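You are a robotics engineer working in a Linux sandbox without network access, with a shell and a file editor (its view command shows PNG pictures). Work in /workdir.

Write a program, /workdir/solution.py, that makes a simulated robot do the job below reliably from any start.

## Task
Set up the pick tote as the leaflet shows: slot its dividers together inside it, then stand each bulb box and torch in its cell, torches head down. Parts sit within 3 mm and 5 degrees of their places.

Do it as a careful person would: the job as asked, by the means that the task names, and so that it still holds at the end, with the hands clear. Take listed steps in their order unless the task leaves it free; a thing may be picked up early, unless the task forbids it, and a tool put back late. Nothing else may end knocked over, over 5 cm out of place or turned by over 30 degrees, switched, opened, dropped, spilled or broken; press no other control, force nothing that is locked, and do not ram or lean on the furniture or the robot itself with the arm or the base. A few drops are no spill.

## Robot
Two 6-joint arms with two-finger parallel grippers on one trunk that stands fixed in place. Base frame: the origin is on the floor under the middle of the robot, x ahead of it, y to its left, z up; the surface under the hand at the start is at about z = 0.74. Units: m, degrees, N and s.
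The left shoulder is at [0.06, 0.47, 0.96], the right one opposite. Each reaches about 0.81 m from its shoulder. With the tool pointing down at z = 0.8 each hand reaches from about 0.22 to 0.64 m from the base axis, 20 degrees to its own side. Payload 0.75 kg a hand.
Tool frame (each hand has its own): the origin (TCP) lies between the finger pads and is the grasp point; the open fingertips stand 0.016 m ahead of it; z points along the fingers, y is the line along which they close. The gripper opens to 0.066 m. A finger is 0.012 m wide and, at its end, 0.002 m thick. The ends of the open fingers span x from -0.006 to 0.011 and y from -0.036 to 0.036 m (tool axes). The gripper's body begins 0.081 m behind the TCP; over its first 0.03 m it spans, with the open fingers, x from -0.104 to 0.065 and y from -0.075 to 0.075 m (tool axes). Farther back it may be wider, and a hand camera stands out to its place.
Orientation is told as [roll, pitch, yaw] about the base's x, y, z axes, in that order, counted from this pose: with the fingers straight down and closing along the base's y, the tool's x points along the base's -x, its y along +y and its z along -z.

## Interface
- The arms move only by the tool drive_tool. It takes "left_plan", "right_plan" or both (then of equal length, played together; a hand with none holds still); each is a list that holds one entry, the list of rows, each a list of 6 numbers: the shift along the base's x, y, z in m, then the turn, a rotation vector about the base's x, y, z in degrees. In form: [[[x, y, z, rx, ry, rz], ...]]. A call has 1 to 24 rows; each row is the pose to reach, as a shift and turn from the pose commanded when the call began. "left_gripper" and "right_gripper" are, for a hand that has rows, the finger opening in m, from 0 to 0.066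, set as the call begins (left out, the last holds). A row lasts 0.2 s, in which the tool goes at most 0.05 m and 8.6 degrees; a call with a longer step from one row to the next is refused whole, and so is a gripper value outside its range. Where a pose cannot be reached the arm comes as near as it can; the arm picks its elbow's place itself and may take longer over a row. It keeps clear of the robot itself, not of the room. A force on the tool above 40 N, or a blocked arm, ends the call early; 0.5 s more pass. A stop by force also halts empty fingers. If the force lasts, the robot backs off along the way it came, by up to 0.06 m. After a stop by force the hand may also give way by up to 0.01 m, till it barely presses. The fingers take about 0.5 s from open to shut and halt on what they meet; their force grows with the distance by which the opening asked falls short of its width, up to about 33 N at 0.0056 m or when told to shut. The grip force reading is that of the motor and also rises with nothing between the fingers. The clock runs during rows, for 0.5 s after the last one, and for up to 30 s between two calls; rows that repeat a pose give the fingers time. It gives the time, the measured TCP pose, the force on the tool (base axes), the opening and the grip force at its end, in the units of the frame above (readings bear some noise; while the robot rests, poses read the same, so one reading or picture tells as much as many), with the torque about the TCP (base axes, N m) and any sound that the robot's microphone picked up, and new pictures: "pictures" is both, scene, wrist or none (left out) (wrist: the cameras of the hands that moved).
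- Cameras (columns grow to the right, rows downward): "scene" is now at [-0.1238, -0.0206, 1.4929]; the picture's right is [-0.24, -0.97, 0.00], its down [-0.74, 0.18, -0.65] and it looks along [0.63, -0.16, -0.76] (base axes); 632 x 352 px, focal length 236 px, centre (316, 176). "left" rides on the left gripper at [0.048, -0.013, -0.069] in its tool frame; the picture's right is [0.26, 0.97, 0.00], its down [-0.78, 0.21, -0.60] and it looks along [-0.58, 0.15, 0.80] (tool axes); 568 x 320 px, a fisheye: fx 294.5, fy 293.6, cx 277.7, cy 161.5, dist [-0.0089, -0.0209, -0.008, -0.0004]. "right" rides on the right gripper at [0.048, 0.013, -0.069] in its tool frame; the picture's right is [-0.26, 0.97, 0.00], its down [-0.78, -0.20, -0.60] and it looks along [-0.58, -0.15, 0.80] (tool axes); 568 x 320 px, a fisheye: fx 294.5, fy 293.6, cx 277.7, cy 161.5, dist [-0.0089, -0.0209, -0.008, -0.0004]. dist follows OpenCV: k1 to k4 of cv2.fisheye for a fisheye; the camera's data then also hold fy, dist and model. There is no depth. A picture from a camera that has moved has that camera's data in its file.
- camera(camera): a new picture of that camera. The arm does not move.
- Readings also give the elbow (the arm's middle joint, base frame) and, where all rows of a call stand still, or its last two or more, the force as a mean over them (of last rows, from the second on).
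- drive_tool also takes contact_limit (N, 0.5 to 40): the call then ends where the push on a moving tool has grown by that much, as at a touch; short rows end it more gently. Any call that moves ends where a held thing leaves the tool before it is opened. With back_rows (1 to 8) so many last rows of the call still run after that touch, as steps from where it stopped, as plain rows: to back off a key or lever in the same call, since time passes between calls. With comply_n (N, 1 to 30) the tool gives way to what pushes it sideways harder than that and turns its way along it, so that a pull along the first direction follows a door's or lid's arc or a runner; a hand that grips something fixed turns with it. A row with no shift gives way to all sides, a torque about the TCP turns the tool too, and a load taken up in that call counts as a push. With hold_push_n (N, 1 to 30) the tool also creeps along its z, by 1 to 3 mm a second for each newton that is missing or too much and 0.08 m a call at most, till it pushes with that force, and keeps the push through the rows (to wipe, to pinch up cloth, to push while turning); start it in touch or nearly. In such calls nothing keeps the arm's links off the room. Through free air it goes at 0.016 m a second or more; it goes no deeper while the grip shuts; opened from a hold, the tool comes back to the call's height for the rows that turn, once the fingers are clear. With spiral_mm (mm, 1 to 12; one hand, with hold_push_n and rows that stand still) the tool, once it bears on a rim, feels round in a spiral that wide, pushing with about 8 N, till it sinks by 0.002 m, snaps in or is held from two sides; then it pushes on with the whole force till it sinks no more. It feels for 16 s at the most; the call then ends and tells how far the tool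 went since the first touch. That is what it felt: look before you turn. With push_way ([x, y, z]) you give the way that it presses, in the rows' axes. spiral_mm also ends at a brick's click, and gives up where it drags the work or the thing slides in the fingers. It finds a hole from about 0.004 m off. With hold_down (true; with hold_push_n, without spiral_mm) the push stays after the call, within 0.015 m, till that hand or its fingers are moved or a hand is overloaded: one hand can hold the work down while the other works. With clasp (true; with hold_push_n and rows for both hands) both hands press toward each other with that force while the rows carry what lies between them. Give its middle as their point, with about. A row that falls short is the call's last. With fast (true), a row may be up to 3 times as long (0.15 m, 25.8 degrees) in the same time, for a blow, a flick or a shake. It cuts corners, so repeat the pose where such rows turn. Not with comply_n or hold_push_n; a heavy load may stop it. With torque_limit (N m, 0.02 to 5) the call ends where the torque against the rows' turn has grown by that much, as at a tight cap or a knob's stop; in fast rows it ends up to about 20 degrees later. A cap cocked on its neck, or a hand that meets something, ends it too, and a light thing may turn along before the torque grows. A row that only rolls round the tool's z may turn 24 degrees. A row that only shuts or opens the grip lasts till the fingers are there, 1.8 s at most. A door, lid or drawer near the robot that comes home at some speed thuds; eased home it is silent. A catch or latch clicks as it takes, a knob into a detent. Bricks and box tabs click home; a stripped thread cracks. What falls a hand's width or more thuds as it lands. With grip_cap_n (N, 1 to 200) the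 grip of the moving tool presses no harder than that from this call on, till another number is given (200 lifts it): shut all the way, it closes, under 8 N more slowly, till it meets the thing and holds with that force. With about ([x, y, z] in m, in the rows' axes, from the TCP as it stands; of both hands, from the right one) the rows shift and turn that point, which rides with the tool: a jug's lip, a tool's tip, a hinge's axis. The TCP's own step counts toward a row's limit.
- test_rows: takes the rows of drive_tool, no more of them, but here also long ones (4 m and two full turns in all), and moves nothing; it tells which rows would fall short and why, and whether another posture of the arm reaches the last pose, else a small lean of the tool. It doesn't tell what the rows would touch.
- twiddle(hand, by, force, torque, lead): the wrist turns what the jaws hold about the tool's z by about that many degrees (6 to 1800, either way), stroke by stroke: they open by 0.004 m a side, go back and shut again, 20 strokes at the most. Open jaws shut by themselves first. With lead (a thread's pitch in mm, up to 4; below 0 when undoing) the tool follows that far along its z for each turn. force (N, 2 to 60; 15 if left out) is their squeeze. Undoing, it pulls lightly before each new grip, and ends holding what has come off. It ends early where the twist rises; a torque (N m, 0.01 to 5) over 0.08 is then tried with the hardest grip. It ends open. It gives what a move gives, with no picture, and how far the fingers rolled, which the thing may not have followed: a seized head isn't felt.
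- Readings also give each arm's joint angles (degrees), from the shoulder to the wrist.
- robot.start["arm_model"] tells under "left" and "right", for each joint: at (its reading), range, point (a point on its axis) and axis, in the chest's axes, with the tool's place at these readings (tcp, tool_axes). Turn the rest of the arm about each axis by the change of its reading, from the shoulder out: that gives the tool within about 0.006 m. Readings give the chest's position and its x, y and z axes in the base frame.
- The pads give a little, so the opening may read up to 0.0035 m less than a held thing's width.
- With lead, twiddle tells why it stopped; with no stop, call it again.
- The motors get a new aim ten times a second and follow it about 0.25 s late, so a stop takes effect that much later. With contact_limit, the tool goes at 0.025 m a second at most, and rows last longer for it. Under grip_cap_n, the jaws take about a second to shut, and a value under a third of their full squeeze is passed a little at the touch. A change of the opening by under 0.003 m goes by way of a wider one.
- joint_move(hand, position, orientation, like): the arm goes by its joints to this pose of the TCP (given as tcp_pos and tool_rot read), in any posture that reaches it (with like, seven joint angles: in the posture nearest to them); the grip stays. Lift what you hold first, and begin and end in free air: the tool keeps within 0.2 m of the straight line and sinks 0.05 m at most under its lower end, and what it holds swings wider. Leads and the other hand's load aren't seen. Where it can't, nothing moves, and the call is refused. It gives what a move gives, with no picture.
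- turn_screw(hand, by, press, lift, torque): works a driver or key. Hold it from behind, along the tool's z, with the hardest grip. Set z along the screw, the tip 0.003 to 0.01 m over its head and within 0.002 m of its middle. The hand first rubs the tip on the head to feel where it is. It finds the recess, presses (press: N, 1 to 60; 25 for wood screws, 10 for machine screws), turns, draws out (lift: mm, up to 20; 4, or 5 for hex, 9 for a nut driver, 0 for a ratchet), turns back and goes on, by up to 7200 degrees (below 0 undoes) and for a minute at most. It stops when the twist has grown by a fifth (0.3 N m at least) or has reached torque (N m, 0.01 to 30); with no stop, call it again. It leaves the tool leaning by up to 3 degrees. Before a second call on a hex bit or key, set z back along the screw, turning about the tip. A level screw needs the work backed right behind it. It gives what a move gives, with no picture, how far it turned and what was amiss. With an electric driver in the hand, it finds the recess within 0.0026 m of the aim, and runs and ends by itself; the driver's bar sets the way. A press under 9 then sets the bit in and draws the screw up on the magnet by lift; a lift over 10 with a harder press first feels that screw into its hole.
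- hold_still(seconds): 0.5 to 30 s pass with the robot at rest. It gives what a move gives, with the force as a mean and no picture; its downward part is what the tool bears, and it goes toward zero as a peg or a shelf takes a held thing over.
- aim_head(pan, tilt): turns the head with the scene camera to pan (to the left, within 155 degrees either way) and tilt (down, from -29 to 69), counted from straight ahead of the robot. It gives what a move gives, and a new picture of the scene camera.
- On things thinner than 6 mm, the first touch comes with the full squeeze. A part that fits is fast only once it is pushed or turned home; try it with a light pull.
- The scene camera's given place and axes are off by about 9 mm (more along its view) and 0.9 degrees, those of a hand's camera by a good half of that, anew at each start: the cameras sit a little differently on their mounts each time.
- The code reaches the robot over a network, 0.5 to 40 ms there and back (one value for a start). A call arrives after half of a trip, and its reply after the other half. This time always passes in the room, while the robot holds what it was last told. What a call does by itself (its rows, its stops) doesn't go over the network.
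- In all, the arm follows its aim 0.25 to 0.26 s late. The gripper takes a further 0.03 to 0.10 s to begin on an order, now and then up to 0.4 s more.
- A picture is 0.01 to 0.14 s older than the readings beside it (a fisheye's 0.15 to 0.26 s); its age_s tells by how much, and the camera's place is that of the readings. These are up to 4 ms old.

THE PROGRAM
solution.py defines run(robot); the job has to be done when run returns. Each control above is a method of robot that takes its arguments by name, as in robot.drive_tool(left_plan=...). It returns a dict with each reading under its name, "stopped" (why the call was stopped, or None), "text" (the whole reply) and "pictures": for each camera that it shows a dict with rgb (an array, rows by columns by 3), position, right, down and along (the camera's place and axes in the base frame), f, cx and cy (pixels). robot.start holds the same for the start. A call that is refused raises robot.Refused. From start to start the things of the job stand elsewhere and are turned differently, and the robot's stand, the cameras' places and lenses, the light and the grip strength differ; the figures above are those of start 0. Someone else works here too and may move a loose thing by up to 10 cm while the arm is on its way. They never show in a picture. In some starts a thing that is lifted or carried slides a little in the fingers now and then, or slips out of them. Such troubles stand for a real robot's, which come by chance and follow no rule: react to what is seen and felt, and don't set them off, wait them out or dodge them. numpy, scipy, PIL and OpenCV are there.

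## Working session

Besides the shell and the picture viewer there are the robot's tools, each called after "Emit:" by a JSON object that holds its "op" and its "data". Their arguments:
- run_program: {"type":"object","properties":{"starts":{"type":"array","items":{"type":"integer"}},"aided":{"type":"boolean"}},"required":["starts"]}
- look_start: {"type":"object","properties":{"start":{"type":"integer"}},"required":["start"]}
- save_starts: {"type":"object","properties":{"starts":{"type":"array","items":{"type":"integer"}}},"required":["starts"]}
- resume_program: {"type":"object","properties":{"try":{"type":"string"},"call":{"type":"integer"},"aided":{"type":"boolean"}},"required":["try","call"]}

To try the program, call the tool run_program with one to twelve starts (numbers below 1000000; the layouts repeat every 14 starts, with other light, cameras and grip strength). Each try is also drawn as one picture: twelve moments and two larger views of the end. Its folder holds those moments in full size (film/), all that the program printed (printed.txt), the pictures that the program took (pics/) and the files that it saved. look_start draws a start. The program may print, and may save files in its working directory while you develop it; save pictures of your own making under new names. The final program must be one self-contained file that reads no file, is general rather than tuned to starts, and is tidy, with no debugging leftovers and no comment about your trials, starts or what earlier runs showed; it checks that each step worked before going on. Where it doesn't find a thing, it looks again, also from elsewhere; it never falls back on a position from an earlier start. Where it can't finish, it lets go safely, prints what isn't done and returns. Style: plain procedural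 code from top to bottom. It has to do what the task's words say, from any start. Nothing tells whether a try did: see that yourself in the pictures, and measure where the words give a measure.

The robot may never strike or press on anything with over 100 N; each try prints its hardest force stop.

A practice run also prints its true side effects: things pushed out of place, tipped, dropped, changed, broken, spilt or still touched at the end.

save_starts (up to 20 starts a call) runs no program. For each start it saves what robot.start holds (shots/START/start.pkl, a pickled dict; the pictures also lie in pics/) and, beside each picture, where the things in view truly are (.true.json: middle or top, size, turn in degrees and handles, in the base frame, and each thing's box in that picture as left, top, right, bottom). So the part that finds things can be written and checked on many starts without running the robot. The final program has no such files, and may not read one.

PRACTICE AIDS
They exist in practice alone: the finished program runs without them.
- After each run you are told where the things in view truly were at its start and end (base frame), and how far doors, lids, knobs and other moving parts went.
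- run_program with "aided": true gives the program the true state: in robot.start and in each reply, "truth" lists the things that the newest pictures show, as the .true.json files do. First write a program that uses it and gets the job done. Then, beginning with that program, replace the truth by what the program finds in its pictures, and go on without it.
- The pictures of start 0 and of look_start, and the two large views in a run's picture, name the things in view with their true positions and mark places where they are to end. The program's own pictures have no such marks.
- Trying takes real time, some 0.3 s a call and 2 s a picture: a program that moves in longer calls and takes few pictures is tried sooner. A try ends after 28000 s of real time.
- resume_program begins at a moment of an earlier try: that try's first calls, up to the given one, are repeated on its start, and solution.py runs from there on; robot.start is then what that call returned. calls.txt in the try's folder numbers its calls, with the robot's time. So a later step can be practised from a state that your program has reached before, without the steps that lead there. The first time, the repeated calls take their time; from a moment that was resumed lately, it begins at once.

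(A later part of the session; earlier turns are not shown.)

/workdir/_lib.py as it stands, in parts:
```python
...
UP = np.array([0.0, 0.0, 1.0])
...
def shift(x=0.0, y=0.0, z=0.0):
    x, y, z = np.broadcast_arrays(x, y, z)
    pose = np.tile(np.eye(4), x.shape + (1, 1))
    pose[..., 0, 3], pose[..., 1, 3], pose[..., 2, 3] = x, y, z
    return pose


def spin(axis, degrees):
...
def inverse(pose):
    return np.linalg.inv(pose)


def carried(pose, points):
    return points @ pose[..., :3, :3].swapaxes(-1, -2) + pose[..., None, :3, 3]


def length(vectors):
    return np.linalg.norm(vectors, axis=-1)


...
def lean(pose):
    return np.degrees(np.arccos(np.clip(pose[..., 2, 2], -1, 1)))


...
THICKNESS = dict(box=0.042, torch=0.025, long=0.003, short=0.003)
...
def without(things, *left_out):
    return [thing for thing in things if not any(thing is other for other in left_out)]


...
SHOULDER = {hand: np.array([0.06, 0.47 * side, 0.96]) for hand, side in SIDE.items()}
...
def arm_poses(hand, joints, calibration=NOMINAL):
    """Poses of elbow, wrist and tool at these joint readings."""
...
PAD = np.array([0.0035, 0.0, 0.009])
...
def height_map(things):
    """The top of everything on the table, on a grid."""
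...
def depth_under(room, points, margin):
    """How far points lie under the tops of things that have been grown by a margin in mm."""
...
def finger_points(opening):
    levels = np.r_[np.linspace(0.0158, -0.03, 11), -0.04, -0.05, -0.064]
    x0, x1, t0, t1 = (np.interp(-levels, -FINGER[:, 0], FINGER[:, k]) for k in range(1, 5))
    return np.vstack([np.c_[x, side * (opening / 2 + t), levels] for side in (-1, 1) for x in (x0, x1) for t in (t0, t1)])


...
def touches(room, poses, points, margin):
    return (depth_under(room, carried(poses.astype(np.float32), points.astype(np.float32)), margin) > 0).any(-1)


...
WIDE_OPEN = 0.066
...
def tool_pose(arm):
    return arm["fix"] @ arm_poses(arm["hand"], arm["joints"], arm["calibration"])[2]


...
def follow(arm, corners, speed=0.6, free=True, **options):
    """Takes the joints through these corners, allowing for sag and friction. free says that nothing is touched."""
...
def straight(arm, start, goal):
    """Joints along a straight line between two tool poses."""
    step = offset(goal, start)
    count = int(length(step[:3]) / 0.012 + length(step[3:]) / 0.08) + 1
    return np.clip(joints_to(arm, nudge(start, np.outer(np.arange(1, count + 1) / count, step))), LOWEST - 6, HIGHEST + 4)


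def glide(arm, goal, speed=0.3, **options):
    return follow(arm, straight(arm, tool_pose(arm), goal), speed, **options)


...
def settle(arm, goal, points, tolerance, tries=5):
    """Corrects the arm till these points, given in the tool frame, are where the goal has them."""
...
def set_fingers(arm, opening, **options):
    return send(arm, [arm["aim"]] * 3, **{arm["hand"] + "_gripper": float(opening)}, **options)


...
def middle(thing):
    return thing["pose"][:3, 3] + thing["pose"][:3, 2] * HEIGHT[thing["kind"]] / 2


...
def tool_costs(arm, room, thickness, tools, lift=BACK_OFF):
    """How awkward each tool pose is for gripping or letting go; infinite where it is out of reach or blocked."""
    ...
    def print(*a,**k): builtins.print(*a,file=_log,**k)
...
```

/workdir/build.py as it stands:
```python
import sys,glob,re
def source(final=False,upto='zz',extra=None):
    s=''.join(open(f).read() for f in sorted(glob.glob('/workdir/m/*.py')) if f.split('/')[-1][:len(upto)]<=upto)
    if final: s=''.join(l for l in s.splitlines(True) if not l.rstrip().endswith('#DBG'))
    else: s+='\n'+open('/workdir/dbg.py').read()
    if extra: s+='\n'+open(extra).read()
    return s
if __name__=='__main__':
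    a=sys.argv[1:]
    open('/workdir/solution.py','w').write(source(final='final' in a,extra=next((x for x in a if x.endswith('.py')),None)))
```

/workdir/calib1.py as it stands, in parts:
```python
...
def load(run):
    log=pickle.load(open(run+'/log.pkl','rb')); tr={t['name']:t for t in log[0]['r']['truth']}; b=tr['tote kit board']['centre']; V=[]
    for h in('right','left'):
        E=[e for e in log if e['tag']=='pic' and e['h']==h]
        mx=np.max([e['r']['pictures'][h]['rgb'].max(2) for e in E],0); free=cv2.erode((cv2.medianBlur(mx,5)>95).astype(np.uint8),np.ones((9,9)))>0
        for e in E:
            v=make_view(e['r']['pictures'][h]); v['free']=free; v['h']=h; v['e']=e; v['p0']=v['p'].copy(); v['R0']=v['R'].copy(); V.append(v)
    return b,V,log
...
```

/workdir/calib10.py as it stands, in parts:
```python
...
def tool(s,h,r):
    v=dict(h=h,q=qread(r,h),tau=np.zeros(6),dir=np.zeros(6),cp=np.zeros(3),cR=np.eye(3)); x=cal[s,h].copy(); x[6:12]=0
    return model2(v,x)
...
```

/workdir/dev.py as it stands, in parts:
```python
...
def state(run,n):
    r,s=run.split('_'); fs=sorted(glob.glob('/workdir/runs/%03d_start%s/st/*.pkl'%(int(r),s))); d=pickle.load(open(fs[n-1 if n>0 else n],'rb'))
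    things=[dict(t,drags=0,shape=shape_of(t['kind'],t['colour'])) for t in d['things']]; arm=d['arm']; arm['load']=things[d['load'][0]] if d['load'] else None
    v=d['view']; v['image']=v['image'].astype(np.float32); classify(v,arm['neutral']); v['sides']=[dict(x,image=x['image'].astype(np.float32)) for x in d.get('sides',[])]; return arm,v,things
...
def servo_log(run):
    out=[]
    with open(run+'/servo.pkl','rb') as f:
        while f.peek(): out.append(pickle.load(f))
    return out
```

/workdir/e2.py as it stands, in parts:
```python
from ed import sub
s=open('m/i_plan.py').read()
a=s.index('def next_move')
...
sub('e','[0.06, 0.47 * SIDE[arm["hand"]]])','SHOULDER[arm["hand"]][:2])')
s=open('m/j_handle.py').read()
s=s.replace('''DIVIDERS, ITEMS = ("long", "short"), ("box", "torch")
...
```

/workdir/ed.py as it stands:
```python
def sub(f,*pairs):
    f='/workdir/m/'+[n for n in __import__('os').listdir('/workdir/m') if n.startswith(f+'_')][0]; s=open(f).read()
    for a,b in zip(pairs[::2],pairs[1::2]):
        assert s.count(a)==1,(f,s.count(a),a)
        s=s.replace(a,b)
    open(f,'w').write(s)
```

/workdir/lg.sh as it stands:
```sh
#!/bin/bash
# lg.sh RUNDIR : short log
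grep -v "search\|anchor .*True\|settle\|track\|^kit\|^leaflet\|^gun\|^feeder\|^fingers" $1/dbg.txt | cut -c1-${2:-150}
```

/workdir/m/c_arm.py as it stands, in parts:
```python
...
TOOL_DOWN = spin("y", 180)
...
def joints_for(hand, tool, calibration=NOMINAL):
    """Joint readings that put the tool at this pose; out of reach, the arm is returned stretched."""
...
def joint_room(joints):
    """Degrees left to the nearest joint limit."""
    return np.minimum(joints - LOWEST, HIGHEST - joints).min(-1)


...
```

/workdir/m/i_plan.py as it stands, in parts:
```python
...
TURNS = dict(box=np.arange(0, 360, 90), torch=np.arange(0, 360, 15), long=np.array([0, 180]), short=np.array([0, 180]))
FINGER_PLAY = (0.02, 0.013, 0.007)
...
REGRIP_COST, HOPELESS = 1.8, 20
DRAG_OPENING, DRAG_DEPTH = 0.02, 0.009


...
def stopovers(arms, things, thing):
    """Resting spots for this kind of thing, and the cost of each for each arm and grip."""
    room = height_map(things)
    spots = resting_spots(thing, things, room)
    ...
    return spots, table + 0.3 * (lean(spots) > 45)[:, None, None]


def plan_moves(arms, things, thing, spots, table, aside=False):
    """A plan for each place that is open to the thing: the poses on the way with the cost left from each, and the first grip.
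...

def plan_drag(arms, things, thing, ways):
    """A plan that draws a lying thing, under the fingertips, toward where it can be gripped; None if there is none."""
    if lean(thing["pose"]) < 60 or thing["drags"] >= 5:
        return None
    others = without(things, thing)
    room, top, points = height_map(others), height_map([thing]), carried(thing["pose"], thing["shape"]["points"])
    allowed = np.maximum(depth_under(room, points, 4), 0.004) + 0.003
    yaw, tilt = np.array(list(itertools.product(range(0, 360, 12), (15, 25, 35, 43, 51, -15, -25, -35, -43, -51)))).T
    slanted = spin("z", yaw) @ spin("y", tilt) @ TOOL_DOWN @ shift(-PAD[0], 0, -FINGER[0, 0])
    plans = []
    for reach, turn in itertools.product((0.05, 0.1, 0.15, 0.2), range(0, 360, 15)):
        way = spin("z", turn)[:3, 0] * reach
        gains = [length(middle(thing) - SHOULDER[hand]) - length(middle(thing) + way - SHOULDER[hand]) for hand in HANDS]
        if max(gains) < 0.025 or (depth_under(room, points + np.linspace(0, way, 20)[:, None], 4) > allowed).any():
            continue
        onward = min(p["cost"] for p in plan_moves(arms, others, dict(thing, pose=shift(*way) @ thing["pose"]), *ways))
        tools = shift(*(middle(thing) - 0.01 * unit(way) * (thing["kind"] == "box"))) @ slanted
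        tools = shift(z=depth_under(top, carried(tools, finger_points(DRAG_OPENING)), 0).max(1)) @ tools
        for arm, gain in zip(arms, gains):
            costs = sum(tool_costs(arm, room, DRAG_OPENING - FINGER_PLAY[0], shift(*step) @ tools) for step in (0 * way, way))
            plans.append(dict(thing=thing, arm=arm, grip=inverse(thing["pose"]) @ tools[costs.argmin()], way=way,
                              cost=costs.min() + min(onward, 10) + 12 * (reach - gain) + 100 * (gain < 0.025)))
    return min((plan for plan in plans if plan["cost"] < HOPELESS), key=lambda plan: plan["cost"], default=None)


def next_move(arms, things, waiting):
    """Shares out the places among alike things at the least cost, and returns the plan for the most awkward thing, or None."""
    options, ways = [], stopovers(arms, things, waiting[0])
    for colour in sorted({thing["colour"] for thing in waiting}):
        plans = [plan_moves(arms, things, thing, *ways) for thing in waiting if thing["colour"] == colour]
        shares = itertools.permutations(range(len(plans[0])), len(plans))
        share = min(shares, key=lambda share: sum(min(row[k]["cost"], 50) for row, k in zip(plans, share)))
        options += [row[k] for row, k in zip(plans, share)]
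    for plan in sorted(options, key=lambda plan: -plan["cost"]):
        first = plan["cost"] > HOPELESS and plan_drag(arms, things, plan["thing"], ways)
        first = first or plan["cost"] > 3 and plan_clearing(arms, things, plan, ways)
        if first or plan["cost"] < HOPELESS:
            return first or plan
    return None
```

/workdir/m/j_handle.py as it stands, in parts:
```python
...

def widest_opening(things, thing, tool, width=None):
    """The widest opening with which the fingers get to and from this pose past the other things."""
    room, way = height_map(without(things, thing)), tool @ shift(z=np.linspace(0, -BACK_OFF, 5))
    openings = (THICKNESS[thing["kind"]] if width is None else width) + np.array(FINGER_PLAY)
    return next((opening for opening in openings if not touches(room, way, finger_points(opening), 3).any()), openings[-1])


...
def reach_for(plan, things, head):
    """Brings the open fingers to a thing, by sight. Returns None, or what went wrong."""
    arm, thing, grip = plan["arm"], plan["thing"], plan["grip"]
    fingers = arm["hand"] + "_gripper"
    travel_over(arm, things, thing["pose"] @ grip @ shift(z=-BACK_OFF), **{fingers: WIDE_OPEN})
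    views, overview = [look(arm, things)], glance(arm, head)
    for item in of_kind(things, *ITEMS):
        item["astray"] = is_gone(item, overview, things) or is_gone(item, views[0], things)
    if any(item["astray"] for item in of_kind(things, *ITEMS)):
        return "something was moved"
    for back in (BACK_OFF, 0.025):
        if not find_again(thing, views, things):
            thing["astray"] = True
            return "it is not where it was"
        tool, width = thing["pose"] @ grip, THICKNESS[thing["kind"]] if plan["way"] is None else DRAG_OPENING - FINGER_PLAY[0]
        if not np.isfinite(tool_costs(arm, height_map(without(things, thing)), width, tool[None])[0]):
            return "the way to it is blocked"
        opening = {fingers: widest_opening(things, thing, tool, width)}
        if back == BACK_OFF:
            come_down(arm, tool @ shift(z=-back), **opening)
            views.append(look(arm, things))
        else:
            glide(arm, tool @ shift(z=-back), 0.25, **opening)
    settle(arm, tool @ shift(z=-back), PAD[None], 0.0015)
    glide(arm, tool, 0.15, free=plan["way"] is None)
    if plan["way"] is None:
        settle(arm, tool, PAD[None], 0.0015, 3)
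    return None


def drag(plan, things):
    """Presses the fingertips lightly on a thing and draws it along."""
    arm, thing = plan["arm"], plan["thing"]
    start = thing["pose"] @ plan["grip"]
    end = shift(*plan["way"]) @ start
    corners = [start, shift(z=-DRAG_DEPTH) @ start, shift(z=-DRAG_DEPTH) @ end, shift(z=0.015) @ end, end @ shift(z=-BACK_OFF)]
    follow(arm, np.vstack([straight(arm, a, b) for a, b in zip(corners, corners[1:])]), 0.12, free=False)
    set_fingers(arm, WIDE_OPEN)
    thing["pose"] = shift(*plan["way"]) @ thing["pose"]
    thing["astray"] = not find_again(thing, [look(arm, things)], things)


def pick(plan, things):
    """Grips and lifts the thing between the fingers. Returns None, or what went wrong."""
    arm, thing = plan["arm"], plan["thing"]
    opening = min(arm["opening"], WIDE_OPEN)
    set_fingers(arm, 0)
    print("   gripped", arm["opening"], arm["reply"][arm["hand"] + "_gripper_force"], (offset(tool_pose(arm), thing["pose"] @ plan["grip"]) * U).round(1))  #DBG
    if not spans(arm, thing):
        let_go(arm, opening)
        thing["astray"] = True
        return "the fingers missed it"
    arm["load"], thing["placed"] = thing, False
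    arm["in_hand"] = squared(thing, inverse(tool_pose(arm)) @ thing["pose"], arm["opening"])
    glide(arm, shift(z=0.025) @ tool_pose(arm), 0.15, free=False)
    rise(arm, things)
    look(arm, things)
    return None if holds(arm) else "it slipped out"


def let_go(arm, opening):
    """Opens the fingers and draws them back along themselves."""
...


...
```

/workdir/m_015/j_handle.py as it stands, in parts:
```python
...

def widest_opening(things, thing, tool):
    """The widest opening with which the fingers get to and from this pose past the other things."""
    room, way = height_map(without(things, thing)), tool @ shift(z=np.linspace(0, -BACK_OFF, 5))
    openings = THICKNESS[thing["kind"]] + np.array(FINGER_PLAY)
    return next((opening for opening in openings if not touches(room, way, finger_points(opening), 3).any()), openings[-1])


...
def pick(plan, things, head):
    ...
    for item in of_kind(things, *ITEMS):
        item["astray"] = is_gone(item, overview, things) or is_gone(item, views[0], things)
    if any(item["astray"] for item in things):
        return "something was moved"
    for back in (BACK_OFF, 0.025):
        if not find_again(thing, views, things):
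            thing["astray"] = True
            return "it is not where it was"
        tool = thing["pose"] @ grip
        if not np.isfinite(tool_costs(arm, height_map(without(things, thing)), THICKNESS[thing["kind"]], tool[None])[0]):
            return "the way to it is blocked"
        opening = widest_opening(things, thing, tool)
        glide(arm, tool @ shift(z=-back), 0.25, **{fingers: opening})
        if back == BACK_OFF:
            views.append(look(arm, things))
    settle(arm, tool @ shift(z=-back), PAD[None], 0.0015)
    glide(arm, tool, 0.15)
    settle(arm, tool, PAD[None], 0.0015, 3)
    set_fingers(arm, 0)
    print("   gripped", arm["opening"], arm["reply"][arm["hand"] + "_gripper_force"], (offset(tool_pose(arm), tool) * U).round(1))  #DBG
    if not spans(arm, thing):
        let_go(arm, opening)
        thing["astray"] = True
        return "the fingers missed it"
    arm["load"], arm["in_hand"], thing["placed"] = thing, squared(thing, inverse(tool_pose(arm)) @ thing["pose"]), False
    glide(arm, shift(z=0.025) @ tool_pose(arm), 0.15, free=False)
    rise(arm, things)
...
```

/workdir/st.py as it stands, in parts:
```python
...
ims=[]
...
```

```bash
cd /workdir && export OMP_NUM_THREADS=1; ./lg.sh runs/016_start20 170 | grep -n "PLAN\|STOP" | sed -n 1,30p | cut -c1-140; ./lg.sh runs/016_start20 170 | awk '/PLAN blue.*\]$/{p++} p==1' | head -20; cat runs/016_start20/printed.txt | tail -5
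```

```text
3:PLAN long divider [ 0.35 -0.19  0.75] lean 0 right cost 0.0 tilt 0 slant 0.00 None
26:PLAN short divider [0.54 0.01 0.75] lean 0 right cost 2.2 tilt 32 slant 0.00 None
49:PLAN short divider [0.46 0.01 0.75] lean 0 right cost 0.3 tilt 24 slant 0.00 None
72:PLAN short divider [0.39 0.01 0.75] lean 0 right cost 0.0 tilt 7 slant -0.00 None
98:PLAN blue bulb box [0.61 0.02 0.76] lean 89 left cost 9.0 tilt 50 slant -0.00 [0.  0.1 0. ]
110:PLAN blue bulb box [0.61 0.02 0.76] lean 89 left cost 8.9 tilt 50 slant -0.00 [0.  0.1 0. ]
122:PLAN blue bulb box [0.61 0.02 0.76] lean 89 left cost 8.7 tilt 50 slant 0.00 [0.  0.1 0. ]
134:PLAN blue bulb box [0.61 0.02 0.76] lean 89 left cost 8.7 tilt 50 slant -0.00 [0.  0.1 0. ]
146:PLAN blue bulb box [0.61 0.02 0.76] lean 89 left cost 8.7 tilt 50 slant -0.00 [0.  0.1 0. ]
158:PLAN orange bulb box [0.4  0.16 0.75] lean 0 left cost 1.9 tilt 11 slant -0.00 None
181:PLAN blue bulb box [ 0.32 -0.37  0.75] lean 0 right cost 0.0 tilt 0 slant -0.00 None
204:PLAN purple bulb box [ 0.44 -0.64  0.74] lean 0 right cost 0.0 tilt 0 slant -0.00 None
229:PLAN orange bulb box [ 0.35 -0.06  0.75] lean 0 right cost 0.0 tilt 0 slant 0.00 None
252:PLAN red torch [ 0.64 -0.53  0.76] lean 94 right cost 3.9 tilt 19 slant 0.05 None
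278:PLAN red torch [ 0.38 -0.37  0.77] lean 94 right cost 1.1 tilt 46 slant -0.00 None
301:PLAN green torch [ 0.58 -0.28  0.75] lean 0 right cost 0.0 tilt 0 slant 0.00 None
324:PLAN green torch [ 0.54 -0.48  0.75] lean 0 right cost 0.0 tilt 0 slant 0.00 None
347:PLAN red torch [ 0.52 -0.57  0.75] lean 0 right cost 0.0 tilt 0 slant 0.00 None
PLAN blue bulb box [0.61 0.02 0.76] lean 89 left cost 9.0 tilt 50 slant -0.00 [0.  0.1 0. ]
  look 34 left t=338 [-32.  42.  66. -29.  28.  43.] w 0.0660
   anchor left blur 3.3 [(10, 20)] [ 0.08  0.16 -0.21  0.06 -0.04  0.05] False
   tote 4/17 [ 1.  -0.5  0.  -0.  -0.   0.1]
  look 35 left t=342 [-32.  50.  69. -46.  20.  61.] w 0.0199
   tote 25/42 [ 0.6 -0.4  0.   0.  -0.   0.1]
  look 36 left t=356 [-21.  43.  84. -73.  26.  96.] w 0.0660
   tote 20/45 [ 0.9 -0.4 -0.   0.   0.   0.2]
  look 37 left t=370 [-38.  50.  39.  11.  69.  63.] w 0.0660
   tote 71/139 [ 0.4 -0.3  0.  -0.   0.  -0. ]
  look 38 left t=383 [-40.  62.  22.   3.  80. -75.] w 0.0660
   tote 0/0 [ 0.4 -0.3 -0.   0.  -0.  -0. ]
```

```bash
cd /workdir && export OMP_NUM_THREADS=1; python3 st.py 16_20:34,35,36,37; python3 - <<'E'
from dev import *
S=servo_log('runs/016_start20')
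arm,v,T=state('16_20',35)
box=[t for t in T if t['colour']=='blue' and t['kind']=='box' and lean(t['pose'])>60][0]
print(middle(box),box['pose'][:3,2],T[1]['pose'][:3,3],[ (t['kind'],t['pose'][:2,3]) for t in T if t['kind'] in('leaflet','tote')])
k=[i for i,s in enumerate(S) if s['hand']=='left' and not s['free']]
for i in k[:2]:
    s=S[i]; print(len(s['path']),s['stopped'],(arm['fix']@arm_poses('left',s['path'][-1],arm['calibration'])[2])[:3,3],(arm['fix']@arm_poses('left',s['joints'],arm['calibration'])[2])[:3,3])
print(tool_pose(arm))
for n in (35,36,37): print([(t['centre'],t['yaw'],t['tilt']) for t in state('16_20',n)[1]['truth'] if t['name']=='candle bulb box' and t['tilt']>50])
E
grep -n "left" runs/016_start20/calls.txt | awk '$0 ~ /34[0-9]\.|35[0-6]\./' | cut -c1-200 | head
```

```text
[0.65 0.04 0.76] [0.89 0.45 0.01] [ 0.45 -0.19  0.75] [('tote', array([ 0.47, -0.19])), ('leaflet', array([ 0.69, -0.22]))]
6 None [0.65 0.04 0.8 ] [0.65 0.04 0.8 ]
33 None [0.62 0.17 0.84] [0.62 0.17 0.83]
[[-0.42  0.74  0.52  0.62]
 [ 0.47  0.67 -0.58  0.07]
 [-0.78  0.   -0.63  0.84]
 [ 0.    0.    0.    1.  ]]
[([0.648, 0.054, 0.761], 117.0, 90)]
[([0.648, 0.056, 0.761], 115.0, 90)]
[([0.648, 0.056, 0.761], 115.0, 90)]
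```

View /workdir/view/a.png

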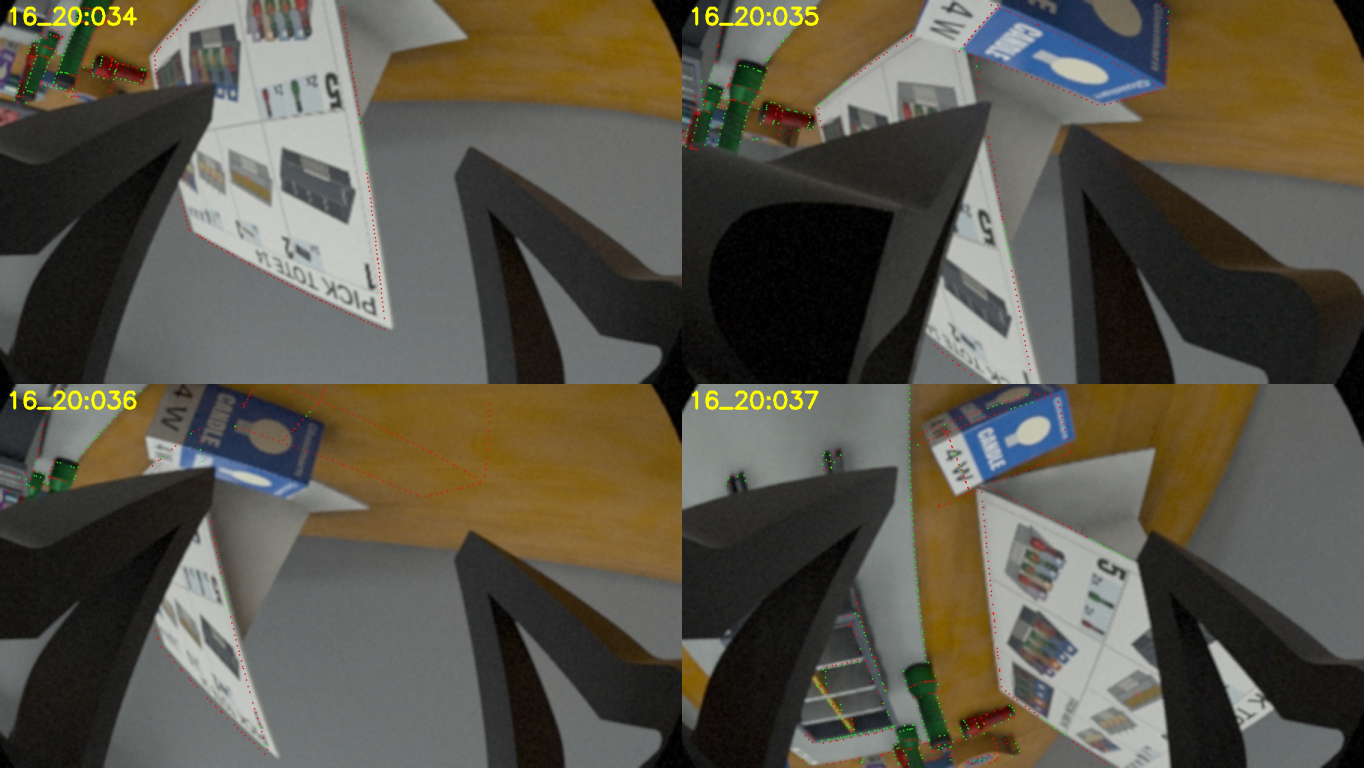

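```bash
cd /workdir && export OMP_NUM_THREADS=1; cat m/c_arm.py | sed -n 1,50p; cat > t37.py <<'E'
from dev import *
arm,v,T=state('16_20',35); armR=state('16_20',20)[0]
box=[t for t in T if t['colour']=='blue' and t['kind']=='box' and lean(t['pose'])>60][0]
room=height_map(without(T,box)); print(arm['hand'],armR['hand'],middle(box))
up=np.abs(box['pose'][2,:2]).argmax()
P=box['pose']@spin('z',[0,90,180,270]); P=P[P[:,2,1].argmax()]
for a in (arm,armR):
  rows=[]
  for h,short,tilt,skew,roll in itertools.product((0.01,0.018,0.03,0.047),(0,0.009),range(-66,67,6),range(-44,45,11),(-24,-12,0,12,24)):
    rows.append((h,short,tilt,skew,roll))
  r=np.array(rows)
  tools=P@shift(0,0,r[:,0])@spin('z',r[:,4])@spin('y',r[:,3])@spin('x',r[:,2]-90)@spin('z',90)@TOOL_DOWN@shift(-PAD[0],0,-PAD[2]-r[:,1])
  tools=np.vstack([tools,tools@spin('z',180)@shift(-2*PAD[0])]); r=np.vstack([r,r])
  J=joints_for(a['hand'],tools,a['calibration']); jr=joint_room(J)
  c=np.full(len(r),np.inf)
  for s in set(np.abs(r[:,3])):
      k=np.abs(r[:,3])==s; c[k]=tool_costs(a,room,0.042+s/3000,tools[k])
  print(a['hand'],'reach',(jr>0).sum(),'ok',np.isfinite(c).sum())
  k=np.nonzero(np.isfinite(c))[0]; k=k[np.argsort(np.hypot(r[k,3],r[k,4]))][:14]
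  for i in k: print(r[i]*[1e3,1e3,1,1,1],'%.1f'%c[i],J[i].round(),'tilt %d'%(180-lean(tools[i])))
E
python3 t37.py
```

```text
# ---------------------------------------------------------------- arm model

HANDS = ("right", "left")
SIDE = dict(left=1, right=-1)
SHOULDER = {hand: np.array([0.06, 0.47 * side, 0.96]) for hand, side in SIDE.items()}
TOOL_DOWN = spin("y", 180)
HAND_LENGTH, LINK, ELBOW_AHEAD = 0.1997, 0.3, 0.05955
LOWEST = np.array([-170, -95, 24, -150, 12, -168])
HIGHEST = np.array([170, 66, 172, 150, 121, 168])

# Calibration of an arm: joint zeros, camera mount, shift and tilt of the shoulder, two link lengths.
ZEROS, MOUNT, FOOT, LINKS = slice(0, 6), slice(6, 12), slice(12, 18), slice(18, 20)
NOMINAL = np.zeros(20)
DOUBT = np.r_[2, 2, 2, 5, 2.5, 2.5, [0.008] * 3, [0.009] * 3, 0.016, 0.016, 0.006, 0.01, 0.01, 0.001, 0.0012, 0.0012]
MODEL_NOISE = spread(0.6, 0.6, 0.6, 0.18, 0.18, 0.18)


def shoulder_pose(hand, calibration):
    return nudge(shift(*SHOULDER[hand]), calibration[..., FOOT])


def arm_poses(hand, joints, calibration=NOMINAL):
    """Poses of elbow, wrist and tool at these joint readings."""
    q = np.moveaxis(joints + calibration[..., ZEROS], -1, 0)
    upper, fore = np.moveaxis(LINK + calibration[..., LINKS], -1, 0)
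    elbow = shoulder_pose(hand, calibration) @ spin("z", q[0]) @ spin("y", q[1]) @ shift(ELBOW_AHEAD, 0, upper)
    wrist = elbow @ spin("y", q[2]) @ shift(z=fore)
    return elbow, wrist, wrist @ spin("z", q[3]) @ spin("y", q[4]) @ spin("z", q[5]) @ shift(z=HAND_LENGTH)


def joints_for(hand, tool, calibration=NOMINAL):
    """Joint readings that put the tool at this pose; out of reach, the arm is returned stretched."""
    local = inverse(shoulder_pose(hand, calibration)) @ tool
    x, y, z = np.moveaxis(local[..., :3, 3] - HAND_LENGTH * local[..., :3, 2], -1, 0)
    upper, fore = LINK + calibration[LINKS]
    kink, upper = np.arctan2(ELBOW_AHEAD, upper), np.hypot(ELBOW_AHEAD, upper)
    bend = np.arccos(np.clip((x * x + y * y + z * z - upper ** 2 - fore ** 2) / (2 * upper * fore), -1, 1))
    rise = np.arctan2(np.hypot(x, y), z) - np.arctan2(fore * np.sin(bend), upper + fore * np.cos(bend))
    waist, pitch, elbow = np.degrees([np.arctan2(y, x), rise - kink, bend + kink])
    rest = spin("y", -pitch - elbow) @ spin("z", -waist) @ local
    wrist = np.degrees([np.arctan2(rest[..., 1, 2], rest[..., 0, 2]), np.arccos(np.clip(rest[..., 2, 2], -1, 1)),
                        np.arctan2(rest[..., 2, 1], -rest[..., 2, 0])])
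    return np.stack([waist, pitch, elbow, *wrist], -1) - calibration[ZEROS]


def joint_room(joints):
    """Degrees left to the nearest joint limit."""
    return np.minimum(joints - LOWEST, HIGHEST - joints).min(-1)
left right [0.65 0.04 0.76]
left reach 243 ok 67
[ 10.   9. -24. -22. -24.] 1.9 [-42.  65.  46.  22.  34. 120.] tilt 39
[ 10.   9. -30. -22. -24.] 3.1 [-44.  64.  51.  38.  29. 103.] tilt 44
[ 18.   9. -30. -22. -24.] 2.9 [-43.  65.  50.  37.  29. 105.] tilt 44
[ 18.   9. -24. -22. -24.] 2.0 [-41.  66.  44.  21.  35. 121.] tilt 39
[ 30.   9. -30. -22. -24.] 2.1 [-42.  66.  47.  34.  30. 109.] tilt 44
[ 10.   9. -24. -22. -24.] 1.7 [-42.  65.  44.  21.  35. -59.] tilt 39
[ 10.   9. -36. -22. -24.] 1.8 [-45.  64.  54.  56.  28. -94.] tilt 49
[ 10.   9. -30. -22. -24.] 1.8 [-43.  64.  50.  37.  30. -75.] tilt 44
[ 18.   9. -30. -22. -24.] 1.9 [-42.  65.  48.  35.  30. -72.] tilt 44
[ 18.   9. -36. -22. -24.] 2.9 [-44.  64.  52.  54.  28. -92.] tilt 49
[ 30.   9. -36. -22. -24.] 3.1 [-43.  65.  50.  51.  28. -88.] tilt 49
[ 10.   9. -36. -33. -12.] 1.8 [-44.  66.  46.  38.  35. -61.] tilt 43
[ 10.   9. -42. -33. -12.] 1.7 [-45.  64.  52.  56.  30. -79.] tilt 49
[ 18.   9. -36. -33. -12.] 2.8 [-44.  66.  46.  38.  34. 119.] tilt 43
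right reach 0 ok 0
```

```bash
cd /workdir && export OMP_NUM_THREADS=1; cat > e1.py <<'E'
from ed import sub
s=open('m/i_plan.py').read()
a=s.index('def plan_drag'); b=s.index('def next_move')
s=s[:a]+'''def loose_grips(thing):
    """Tool poses with which the open fingers pass a lying thing, be it askew or leaning, and the cost of each."""
    along, short_by, tilt, skew, roll, turn = np.array(list(itertools.product(
        (0.012, 0.03, 0.047, 0.065, 0.083), (0.003, 0.009), range(-60, 61, 10), range(-33, 34, 11), range(-24, 25, 12), (90, -90)))).T
    turned = thing["pose"] @ spin("z", TURNS[thing["kind"]])
    tools = (turned[turned[:, 2, 1].argmax()] @ shift(z=along) @ spin("z", roll) @ spin("y", skew) @ spin("x", tilt - 90)
             @ spin("z", turn) @ TOOL_DOWN @ shift(-PAD[0], 0, -PAD[2] - short_by))
    passes = ~touches(height_map([thing]), tools, finger_points(WIDE_OPEN), 2)
    return tools[passes], (np.hypot(skew, roll) / 12 + 100 * short_by)[passes]


def plan_drag(arms, things, thing, ways):
    """A plan that pinches a lying thing anyhow and draws it toward where it can be gripped properly; None if there is none."""
    if lean(thing["pose"]) < 60 or thing["drags"] >= 5:
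        return None
    others = without(things, thing)
    room, points = height_map(others), carried(thing["pose"], thing["shape"]["points"])
    allowed = np.maximum(depth_under(room, points, 4), 0.004) + 0.003
    plans, (tools, slack) = [], loose_grips(thing)
    for arm in arms:
        costs = slack + tool_costs(arm, room, WIDE_OPEN - FINGER_PLAY[2], tools)
        some = np.argsort(costs)[:30]
        for reach, turn in itertools.product((0.05, 0.1, 0.15, 0.2), range(0, 360, 15)):
            way, outward = spin("z", turn)[:3, 0] * reach, middle(thing) - SHOULDER[arm["hand"]]
            gain = length(outward) - length(outward + way)
            if gain < 0.025 or (depth_under(room, points + np.linspace(0, way, 20)[:, None], 4) > allowed).any():
                continue
            total = costs[some] + tool_costs(arm, room, WIDE_OPEN - FINGER_PLAY[2], shift(*way) @ tools[some])
            if np.isfinite(total).any():
                onward = min(p["cost"] for p in plan_moves(arms, others, dict(thing, pose=shift(*way) @ thing["pose"]), *ways))
                plans.append(dict(thing=thing, arm=arm, grip=inverse(thing["pose"]) @ tools[some[total.argmin()]], way=way,
                                  cost=total.min() + min(onward, 10) + 12 * (reach - gain)))
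    return min(plans, key=lambda plan: plan["cost"], default=None)


'''+s[b:]
s=s.replace('DRAG_OPENING, DRAG_DEPTH = 0.02, 0.009\n','')
open('m/i_plan.py','w').write(s)
s=open('m/j_handle.py').read()
a=s.index('def drag('); b=s.index('def pick(')
s=s[:a]+'''def drag(plan):
    """Pinches the thing between the fingers and draws it along the table. It has to be found anew afterwards."""
    arm, thing, start = plan["arm"], plan["thing"], tool_pose(plan["arm"])
    set_fingers(arm, 0)
    print("   pinched", arm["opening"])  #DBG
    corners = shift(*np.array([0 * UP, 0.008 * UP, plan["way"] + 0.008 * UP, plan["way"] + 0.002 * UP]).T) @ start
    follow(arm, np.vstack([straight(arm, a, b) for a, b in zip(corners, corners[1:])]), 0.15, free=False)
    let_go(arm, WIDE_OPEN)
    thing["pose"], thing["astray"] = shift(*plan["way"]) @ thing["pose"], True


'''+s[b:]
open('m/j_handle.py','w').write(s)
sub('j','def widest_opening(things, thing, tool, width=None):','def widest_opening(things, thing, tool):',
'(THICKNESS[thing["kind"]] if width is None else width) + np','THICKNESS[thing["kind"]] + np',
'''        tool, width = thing["pose"] @ grip, THICKNESS[thing["kind"]] if plan["way"] is None else DRAG_OPENING - FINGER_PLAY[0]
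        if not np.isfinite(tool_costs(arm, height_map(without(things, thing)), width, tool[None])[0]):
''','''        tool = thing["pose"] @ grip
        if not np.isfinite(tool_costs(arm, height_map(without(things, thing)), THICKNESS[thing["kind"]], tool[None])[0]):
''',
'{fingers: widest_opening(things, thing, tool, width)}','{fingers: widest_opening(things, thing, tool) if plan["way"] is None else WIDE_OPEN}',
'''    glide(arm, tool, 0.15, free=plan["way"] is None)
    if plan["way"] is None:
        settle(arm, tool, PAD[None], 0.0015, 3)
''','''    glide(arm, tool, 0.15)
    settle(arm, tool, PAD[None], 0.0015, 3)
''')
sub('k','drag(plan, things)','drag(plan)')
E
python3 e1.py; cat > t38.py <<'E'
from dev import *
arm,v,T=state('16_20',35); armR=state('16_20',20)[0]
box=[t for t in T if t['colour']=='blue' and t['kind']=='box' and lean(t['pose'])>60][0]
t0=time.time(); arms=[armR,arm]; p=plan_drag(arms,T,box,stopovers(arms,T,box)); tool=box['pose']@p['grip']
print(p['arm']['hand'],p['way'],p['cost'],180-lean(tool),tool,inverse(box['pose'])@tool,joints_for('left',tool,arm['calibration']),time.time()-t0)
E
python3 t38.py; python3 t10.py 20
```

```text
left [0.   0.15 0.  ] 13.546004697405897 47.752939431944384 [[-0.69  0.12  0.71  0.61]
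 [-0.04  0.98 -0.2   0.03]
 [-0.72 -0.16 -0.67  0.78]
 [ 0.    0.    0.    1.  ]] [[ 0.72  0.17  0.68 -0.01]
 [ 0.27  0.82 -0.5   0.01]
 [-0.64  0.54  0.54  0.  ]
 [ 0.    0.    0.    1.  ]] [-44.72  64.91  49.7   49.14  31.43 -71.99] 4.43802809715271
20 48s whR 2.2 32>32 | DRAG blue left [0.   0.15 0.  ] 13.6 tilt 47 | blL 5.0 36>36(lie) | orL 2.1 0>0(st) | reR 3.9 20>20(lie)
```

```bash
cd /workdir && export OMP_NUM_THREADS=1; python3 - <<'E'
from ed import sub
sub('i','(0.012, 0.03, 0.047, 0.065, 0.083), (0.003, 0.009), range(-60, 61, 10), range(-33, 34, 11), range(-24, 25, 12), (90, -90)))).T',
'(0.021, 0.034, 0.047, 0.06, 0.074), (0.003, 0.009), range(-60, 61, 6), range(-30, 31, 10), range(-30, 31, 10), (90, -90)))).T')
E
cat >> t38.py <<'E'
tools,slack=loose_grips(box); c=tool_costs(arm,height_map(without(T,box)),0.059,tools); print(len(tools),np.isfinite(c).sum())
for i in np.argsort(c+slack)[:8]: print('%.1f %.1f'%(c[i],slack[i]),(inverse(box['pose'])@tools[i]@shift(*PAD))[:3,[1,3]].T.ravel()*[1,1,1,1e3,1e3,1e3],joints_for('left',tools[i],arm['calibration']).round())
E
python3 t38.py
```

```text
left [0.  0.1 0. ] 14.048563131800034 43.47595276286765 [[-0.77  0.08  0.63  0.62]
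 [-0.12  0.96 -0.27  0.03]
 [-0.63 -0.28 -0.73  0.78]
 [ 0.    0.    0.    1.  ]] [[ 0.62  0.3   0.73 -0.02]
 [ 0.24  0.81 -0.53  0.01]
 [-0.75  0.5   0.43  0.02]
 [ 0.    0.    0.    1.  ]] [-41.47  65.17  46.78  28.73  30.6  -57.43] 4.534327268600464
9959 5
1.7 3.9 [ 0.3   0.81  0.5  -5.94  4.98 16.42] [-43.  64.  52.  49.  25. -77.]
2.2 3.5 [-0.49 -0.85 -0.17 -6.8   4.66 17.39] [-41.  66.  45.  24.  33. 105.]
1.8 3.9 [ 0.3   0.81  0.5  -6.55  4.78 17.1 ] [-41.  65.  47.  29.  31. -57.]
3.3 3.3 [ 0.3   0.81  0.5  -1.98  1.66 19.47] [-43.  66.  50.  47.  26. -75.]
3.5 3.5 [ 0.49  0.85  0.17 -6.36  4.57 16.57] [-43.  65.  47.  39.  31. -89.]
inf 2.8 [-0.34  0.93 -0.17 -4.69 -0.27 81.68] [-24.  84.  11. -43. 124. -80.]
inf 2.8 [-0.16 -0.93  0.34 -3.97  3.41 81.32] [-20.  86.  11. -56. 106. 118.]
inf 2.8 [ 0.16  0.93 -0.34 -3.97  3.41 81.32] [-20.  86.  11. -56. 106. -62.]
```

```bash
cd /workdir && python3 - <<'E'
import pickle
d=pickle.load(open('shots/0/start.pkl','rb'))
for j in d['arm_model']['left']['joints'] if 'joints' in d['arm_model']['left'] else d['arm_model']['left']: print(j)
E
```

```text
at
range
point
axis
slides
tcp
tool_axes
```

```bash
cd /workdir && python3 - <<'E'
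import pickle
d=pickle.load(open('shots/0/start.pkl','rb'))
print(d['arm_model']['left']['range'])
E
```

```text
[[-175.0, 175.0], [-104.0, 70.0], [0.0, 0.0], [2.0, 178.0], [-175.0, 175.0], [-105.0, 126.0], [-175.0, 175.0]]
```

```bash
cd /workdir && export OMP_NUM_THREADS=1; sed -i 's/HIGHEST = np.array(\[170, 66, 172, 150, 121, 168\])/HIGHEST = np.array([170, 68, 172, 150, 122, 168])/' m/c_arm.py; sed -i 's/HIGHEST + 4/HIGHEST + 3/' m/*.py; python3 t38.py; python3 t10.py 20 17 & python3 t10.py 25 21; wait
```

```text
left [0.   0.15 0.  ] 12.200054334361846 41.257224339187275 [[ 0.77  0.09  0.63  0.62]
 [ 0.26 -0.95 -0.19  0.03]
 [ 0.58  0.31 -0.75  0.77]
 [ 0.    0.    0.    1.  ]] [[-0.57 -0.32  0.76 -0.01]
 [-0.11 -0.88 -0.46  0.01]
 [ 0.81 -0.34  0.47  0.01]
 [ 0.    0.    0.    1.  ]] [-43.26  67.87  40.92  32.14  38.73 110.47] 4.389766216278076
9959 15
2.0 3.3 [ 0.32  0.88  0.34 -6.22  4.19 16.03] [-44.  67.  44.  45.  36. -82.]
2.1 3.3 [-0.32 -0.88 -0.34 -6.8   4.11 16.77] [-43.  68.  41.  32.  39. 110.]
1.5 3.9 [ 0.3   0.81  0.5  -5.94  4.98 16.42] [-43.  64.  52.  49.  25. -77.]
1.5 3.9 [-0.3  -0.81 -0.5  -7.1   4.53 17.83] [-41.  67.  41.  17.  37. 134.]
2.2 3.3 [ 0.3   0.81  0.5  -2.18  1.59 19.7 ] [-41.  67.  44.  28.  31. -56.]
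2.0 3.5 [-0.49 -0.85 -0.17 -6.8   4.66 17.39] [-41.  66.  45.  24.  33. 105.]
1.6 3.9 [ 0.3   0.81  0.5  -6.55  4.78 17.1 ] [-41.  65.  47.  29.  31. -57.]
2.3 3.5 [-0.49 -0.85 -0.17 -6.8   4.66 30.39] [-40.  67.  42.  22.  34. 108.]
25 35s orL 6.0 34>10(lie) | puR 2.3 31>71
20 46s whR 2.0 32>32 | DRAG blue left [0.   0.15 0.  ] 12.5 tilt 38 | blL 4.8 36>36(lie) | orL 1.9 11>11(st) | reR 3.8 20>20(lie)
21 40s whL 2.0 16>16(st) | blR 3.7 12>11(lie) | orL 3.4 0>0(lie) | grR 3.8 26>7(lie) | reR 1.6 21>72
17 35s whL 1.8 0>0(st) | puR 4.7 19>11(lie) | orL 1.7 54>54 | puR 1.7 48>42 | grR 4.0 31>32(lie) | ~reR 1.7 32>59
```

```bash
cd /workdir && export OMP_NUM_THREADS=1; ./lg.sh runs/016_start25 190 | grep -v "^   tote\|steer\|lowered\|down\|look" | sed -n 1,70p | cut -c1-190
```

```text
EMPTY 0.0
   anchor left blur 57.2 [(128, 380), (123, 388), (152, 382)] [ 1.44 -5.35  5.98  4.   -1.7   0.1 ] False
PLAN long divider [ 0.3  -0.03  0.75] lean 0 right cost 0.0 tilt 0 slant 0.00 None
   gripped 0.002 23.0 [ 0.2  0.3  0.2  0.   0.2 -0.2]
DONE None True misfit 0.31
PLAN short divider [0.35 0.18 0.75] lean 0 right cost 1.5 tilt 32 slant 0.00 None
   gripped 0.002 23.0 [ 0.6  1.1  2.2  0.1 -0.1  0. ]
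DONE None True misfit 0.24
PLAN short divider [0.5  0.17 0.75] lean 0 left cost 0.4 tilt 16 slant -0.00 None
   gripped 0.002 22.9 [ 0.1  0.2 -0.5  0.2  0.  -0. ]
DONE None True misfit 0.01
PLAN short divider [0.42 0.17 0.75] lean 0 left cost 0.0 tilt 0 slant 0.00 None
   gripped 0.002 23.0 [-0.8  1.2 -2.   0.2  0.2  0.2]
DONE None True misfit 0.01
PLAN orange bulb box [0.56 0.05 0.76] lean 56 left cost 6.0 tilt 35 slant -0.16 None
   anchor left blur 2.7 [(0, 0)] [0. 0. 0. 0. 0. 0.] False
   anchor left blur 2.7 [(0, 0)] [0. 0. 0. 0. 0. 0.] False
DONE the way to it is blocked False misfit 9.00
The orange bulb box: the way to it is blocked.
PLAN blue bulb box [0.54 0.13 0.75] lean 0 left cost 1.9 tilt 12 slant 0.00 None
   gripped 0.0411 22.8 [ 1.  -0.6  0.8 -0.1 -0.2  0.4]
DONE None False misfit 9.00
PLAN orange bulb box [0.55 0.05 0.75] lean 54 left cost 4.4 tilt 47 slant 0.01 None
   anchor left blur 2.7 [(0, 0)] [0. 0. 0. 0. 0. 0.] False
   anchor left blur 2.7 [(0, 0)] [0. 0. 0. 0. 0. 0.] False
   gripped 0.0411 23.1 [ 0.1 -1.4  0.8 -0.3 -0.   0.1]
   anchor left blur 2.7 [(0, 0)] [0. 0. 0. 0. 0. 0.] False
DONE None False misfit 9.00
PLAN purple bulb box [ 0.57 -0.1   0.75] lean 40 right cost 2.4 tilt 31 slant 0.01 None
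   gripped 0.0411 22.9 [ 2.3  1.9  3.8  0.5 -0.6  0.3]
DONE None True misfit 0.30
PLAN orange bulb box [0.29 0.22 0.77] lean 88 left cost 0.9 tilt 46 slant 0.01 None
   STOP left stopped in row 5 (left hand): the force on the tool passed its limit at 53 N (the readings are from after the stop); the commanded pose is now the measured one [ -1.83  29.14 12
head pan, tilt: [0.0, 47.9]
stops so far: 1, the hardest at 53 N
stopped in row 5 (left hand): the force on the tool passed its limit at 53 N (the readings are from after the stop); the commanded pose is now the measured one
   STOP left stopped in row 7 (left hand): the force on the tool passed its limit at 40 N (the readings are from after the stop); the commanded pose is now the measured one [ -1.83  29.14 12
head pan, tilt: [0.0, 47.9]
stops so far: 2, the hardest at 53 N
stopped in row 7 (left hand): the force on the tool passed its limit at 40 N (the readings are from after the stop); the commanded pose is now the measured one
   STOP left stopped in row 6 (left hand): the force on the tool passed its limit at 48 N (the readings are from after the stop); the commanded pose is now the measured one [ -4.67  31.42 12
head pan, tilt: [0.0, 47.9]
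stops so far: 3, the hardest at 53 N
stopped in row 6 (left hand): the force on the tool passed its limit at 48 N (the readings are from after the stop); the commanded pose is now the measured one
   STOP left stopped in row 7 (left hand): the force on the tool passed its limit at 43 N (the readings are from after the stop); the commanded pose is now the measured one [ -4.67  31.42 12
head pan, tilt: [0.0, 47.9]
stops so far: 4, the hardest at 53 N
stopped in row 7 (left hand): the force on the tool passed its limit at 43 N (the readings are from after the stop); the commanded pose is now the measured one
   gripped 0.0 16.7 [36.1 27.3 31.9  1.5 -5.4  5.2]
DONE the fingers missed it False misfit 9.00
The orange bulb box: the fingers missed it.
PLAN orange bulb box [0.29 0.23 0.77] lean 89 left cost 1.0 tilt 41 slant 0.01 None
   gripped 0.0411 22.7 [-1.3 -0.8 -0.2 -0.1 -0.1 -0.1]
   anchor left blur 2.6 [(16, 18)] [-0.11  0.02  0.02 -0.    0.06 -0.07] False
DONE None True misfit 0.17
PLAN blue bulb box [ 0.43 -0.39  0.75] lean 0 right cost 0.3 tilt 23 slant -0.00 None
   gripped 0.0411 22.7 [ 0.8  0.7 -1.1 -0.2 -0.1  0.1]
DONE None True misfit 0.55
PLAN blue bulb box [0.31 0.06 0.75] lean 0 left cost 0.1 tilt 11 slant 0.00 None
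   gripped 0.0411 23.3 [-0.6 -0.6  0.7 -0.   0.1  0.1]
DONE None True misfit 0.44
PLAN red torch [ 0.42 -0.25  0.75] lean 0 right cost 0.3 tilt 23 slant -0.00 None
   gripped 0.0258 22.9 [ 1.3 -0.1  0.7  0.  -0.4 -0.2]
DONE None True misfit 0.40
PLAN green torch [ 0.59 -0.22  0.74] lean 0 right cost 0.1 tilt 11 slant 0.00 None
   gripped 0.0258 22.6 [-1.1  0.3 -0.9  0.2  0.2  0.3]
DONE None True misfit 0.26
PLAN green torch [ 0.49 -0.41  0.75] lean 0 right cost 0.0 tilt 0 slant -0.00 None
   gripped 0.0258 23.0 [-0.9 -0.4 -1.3 -0.1  0.7 -0. ]
DONE None True misfit 0.27
```

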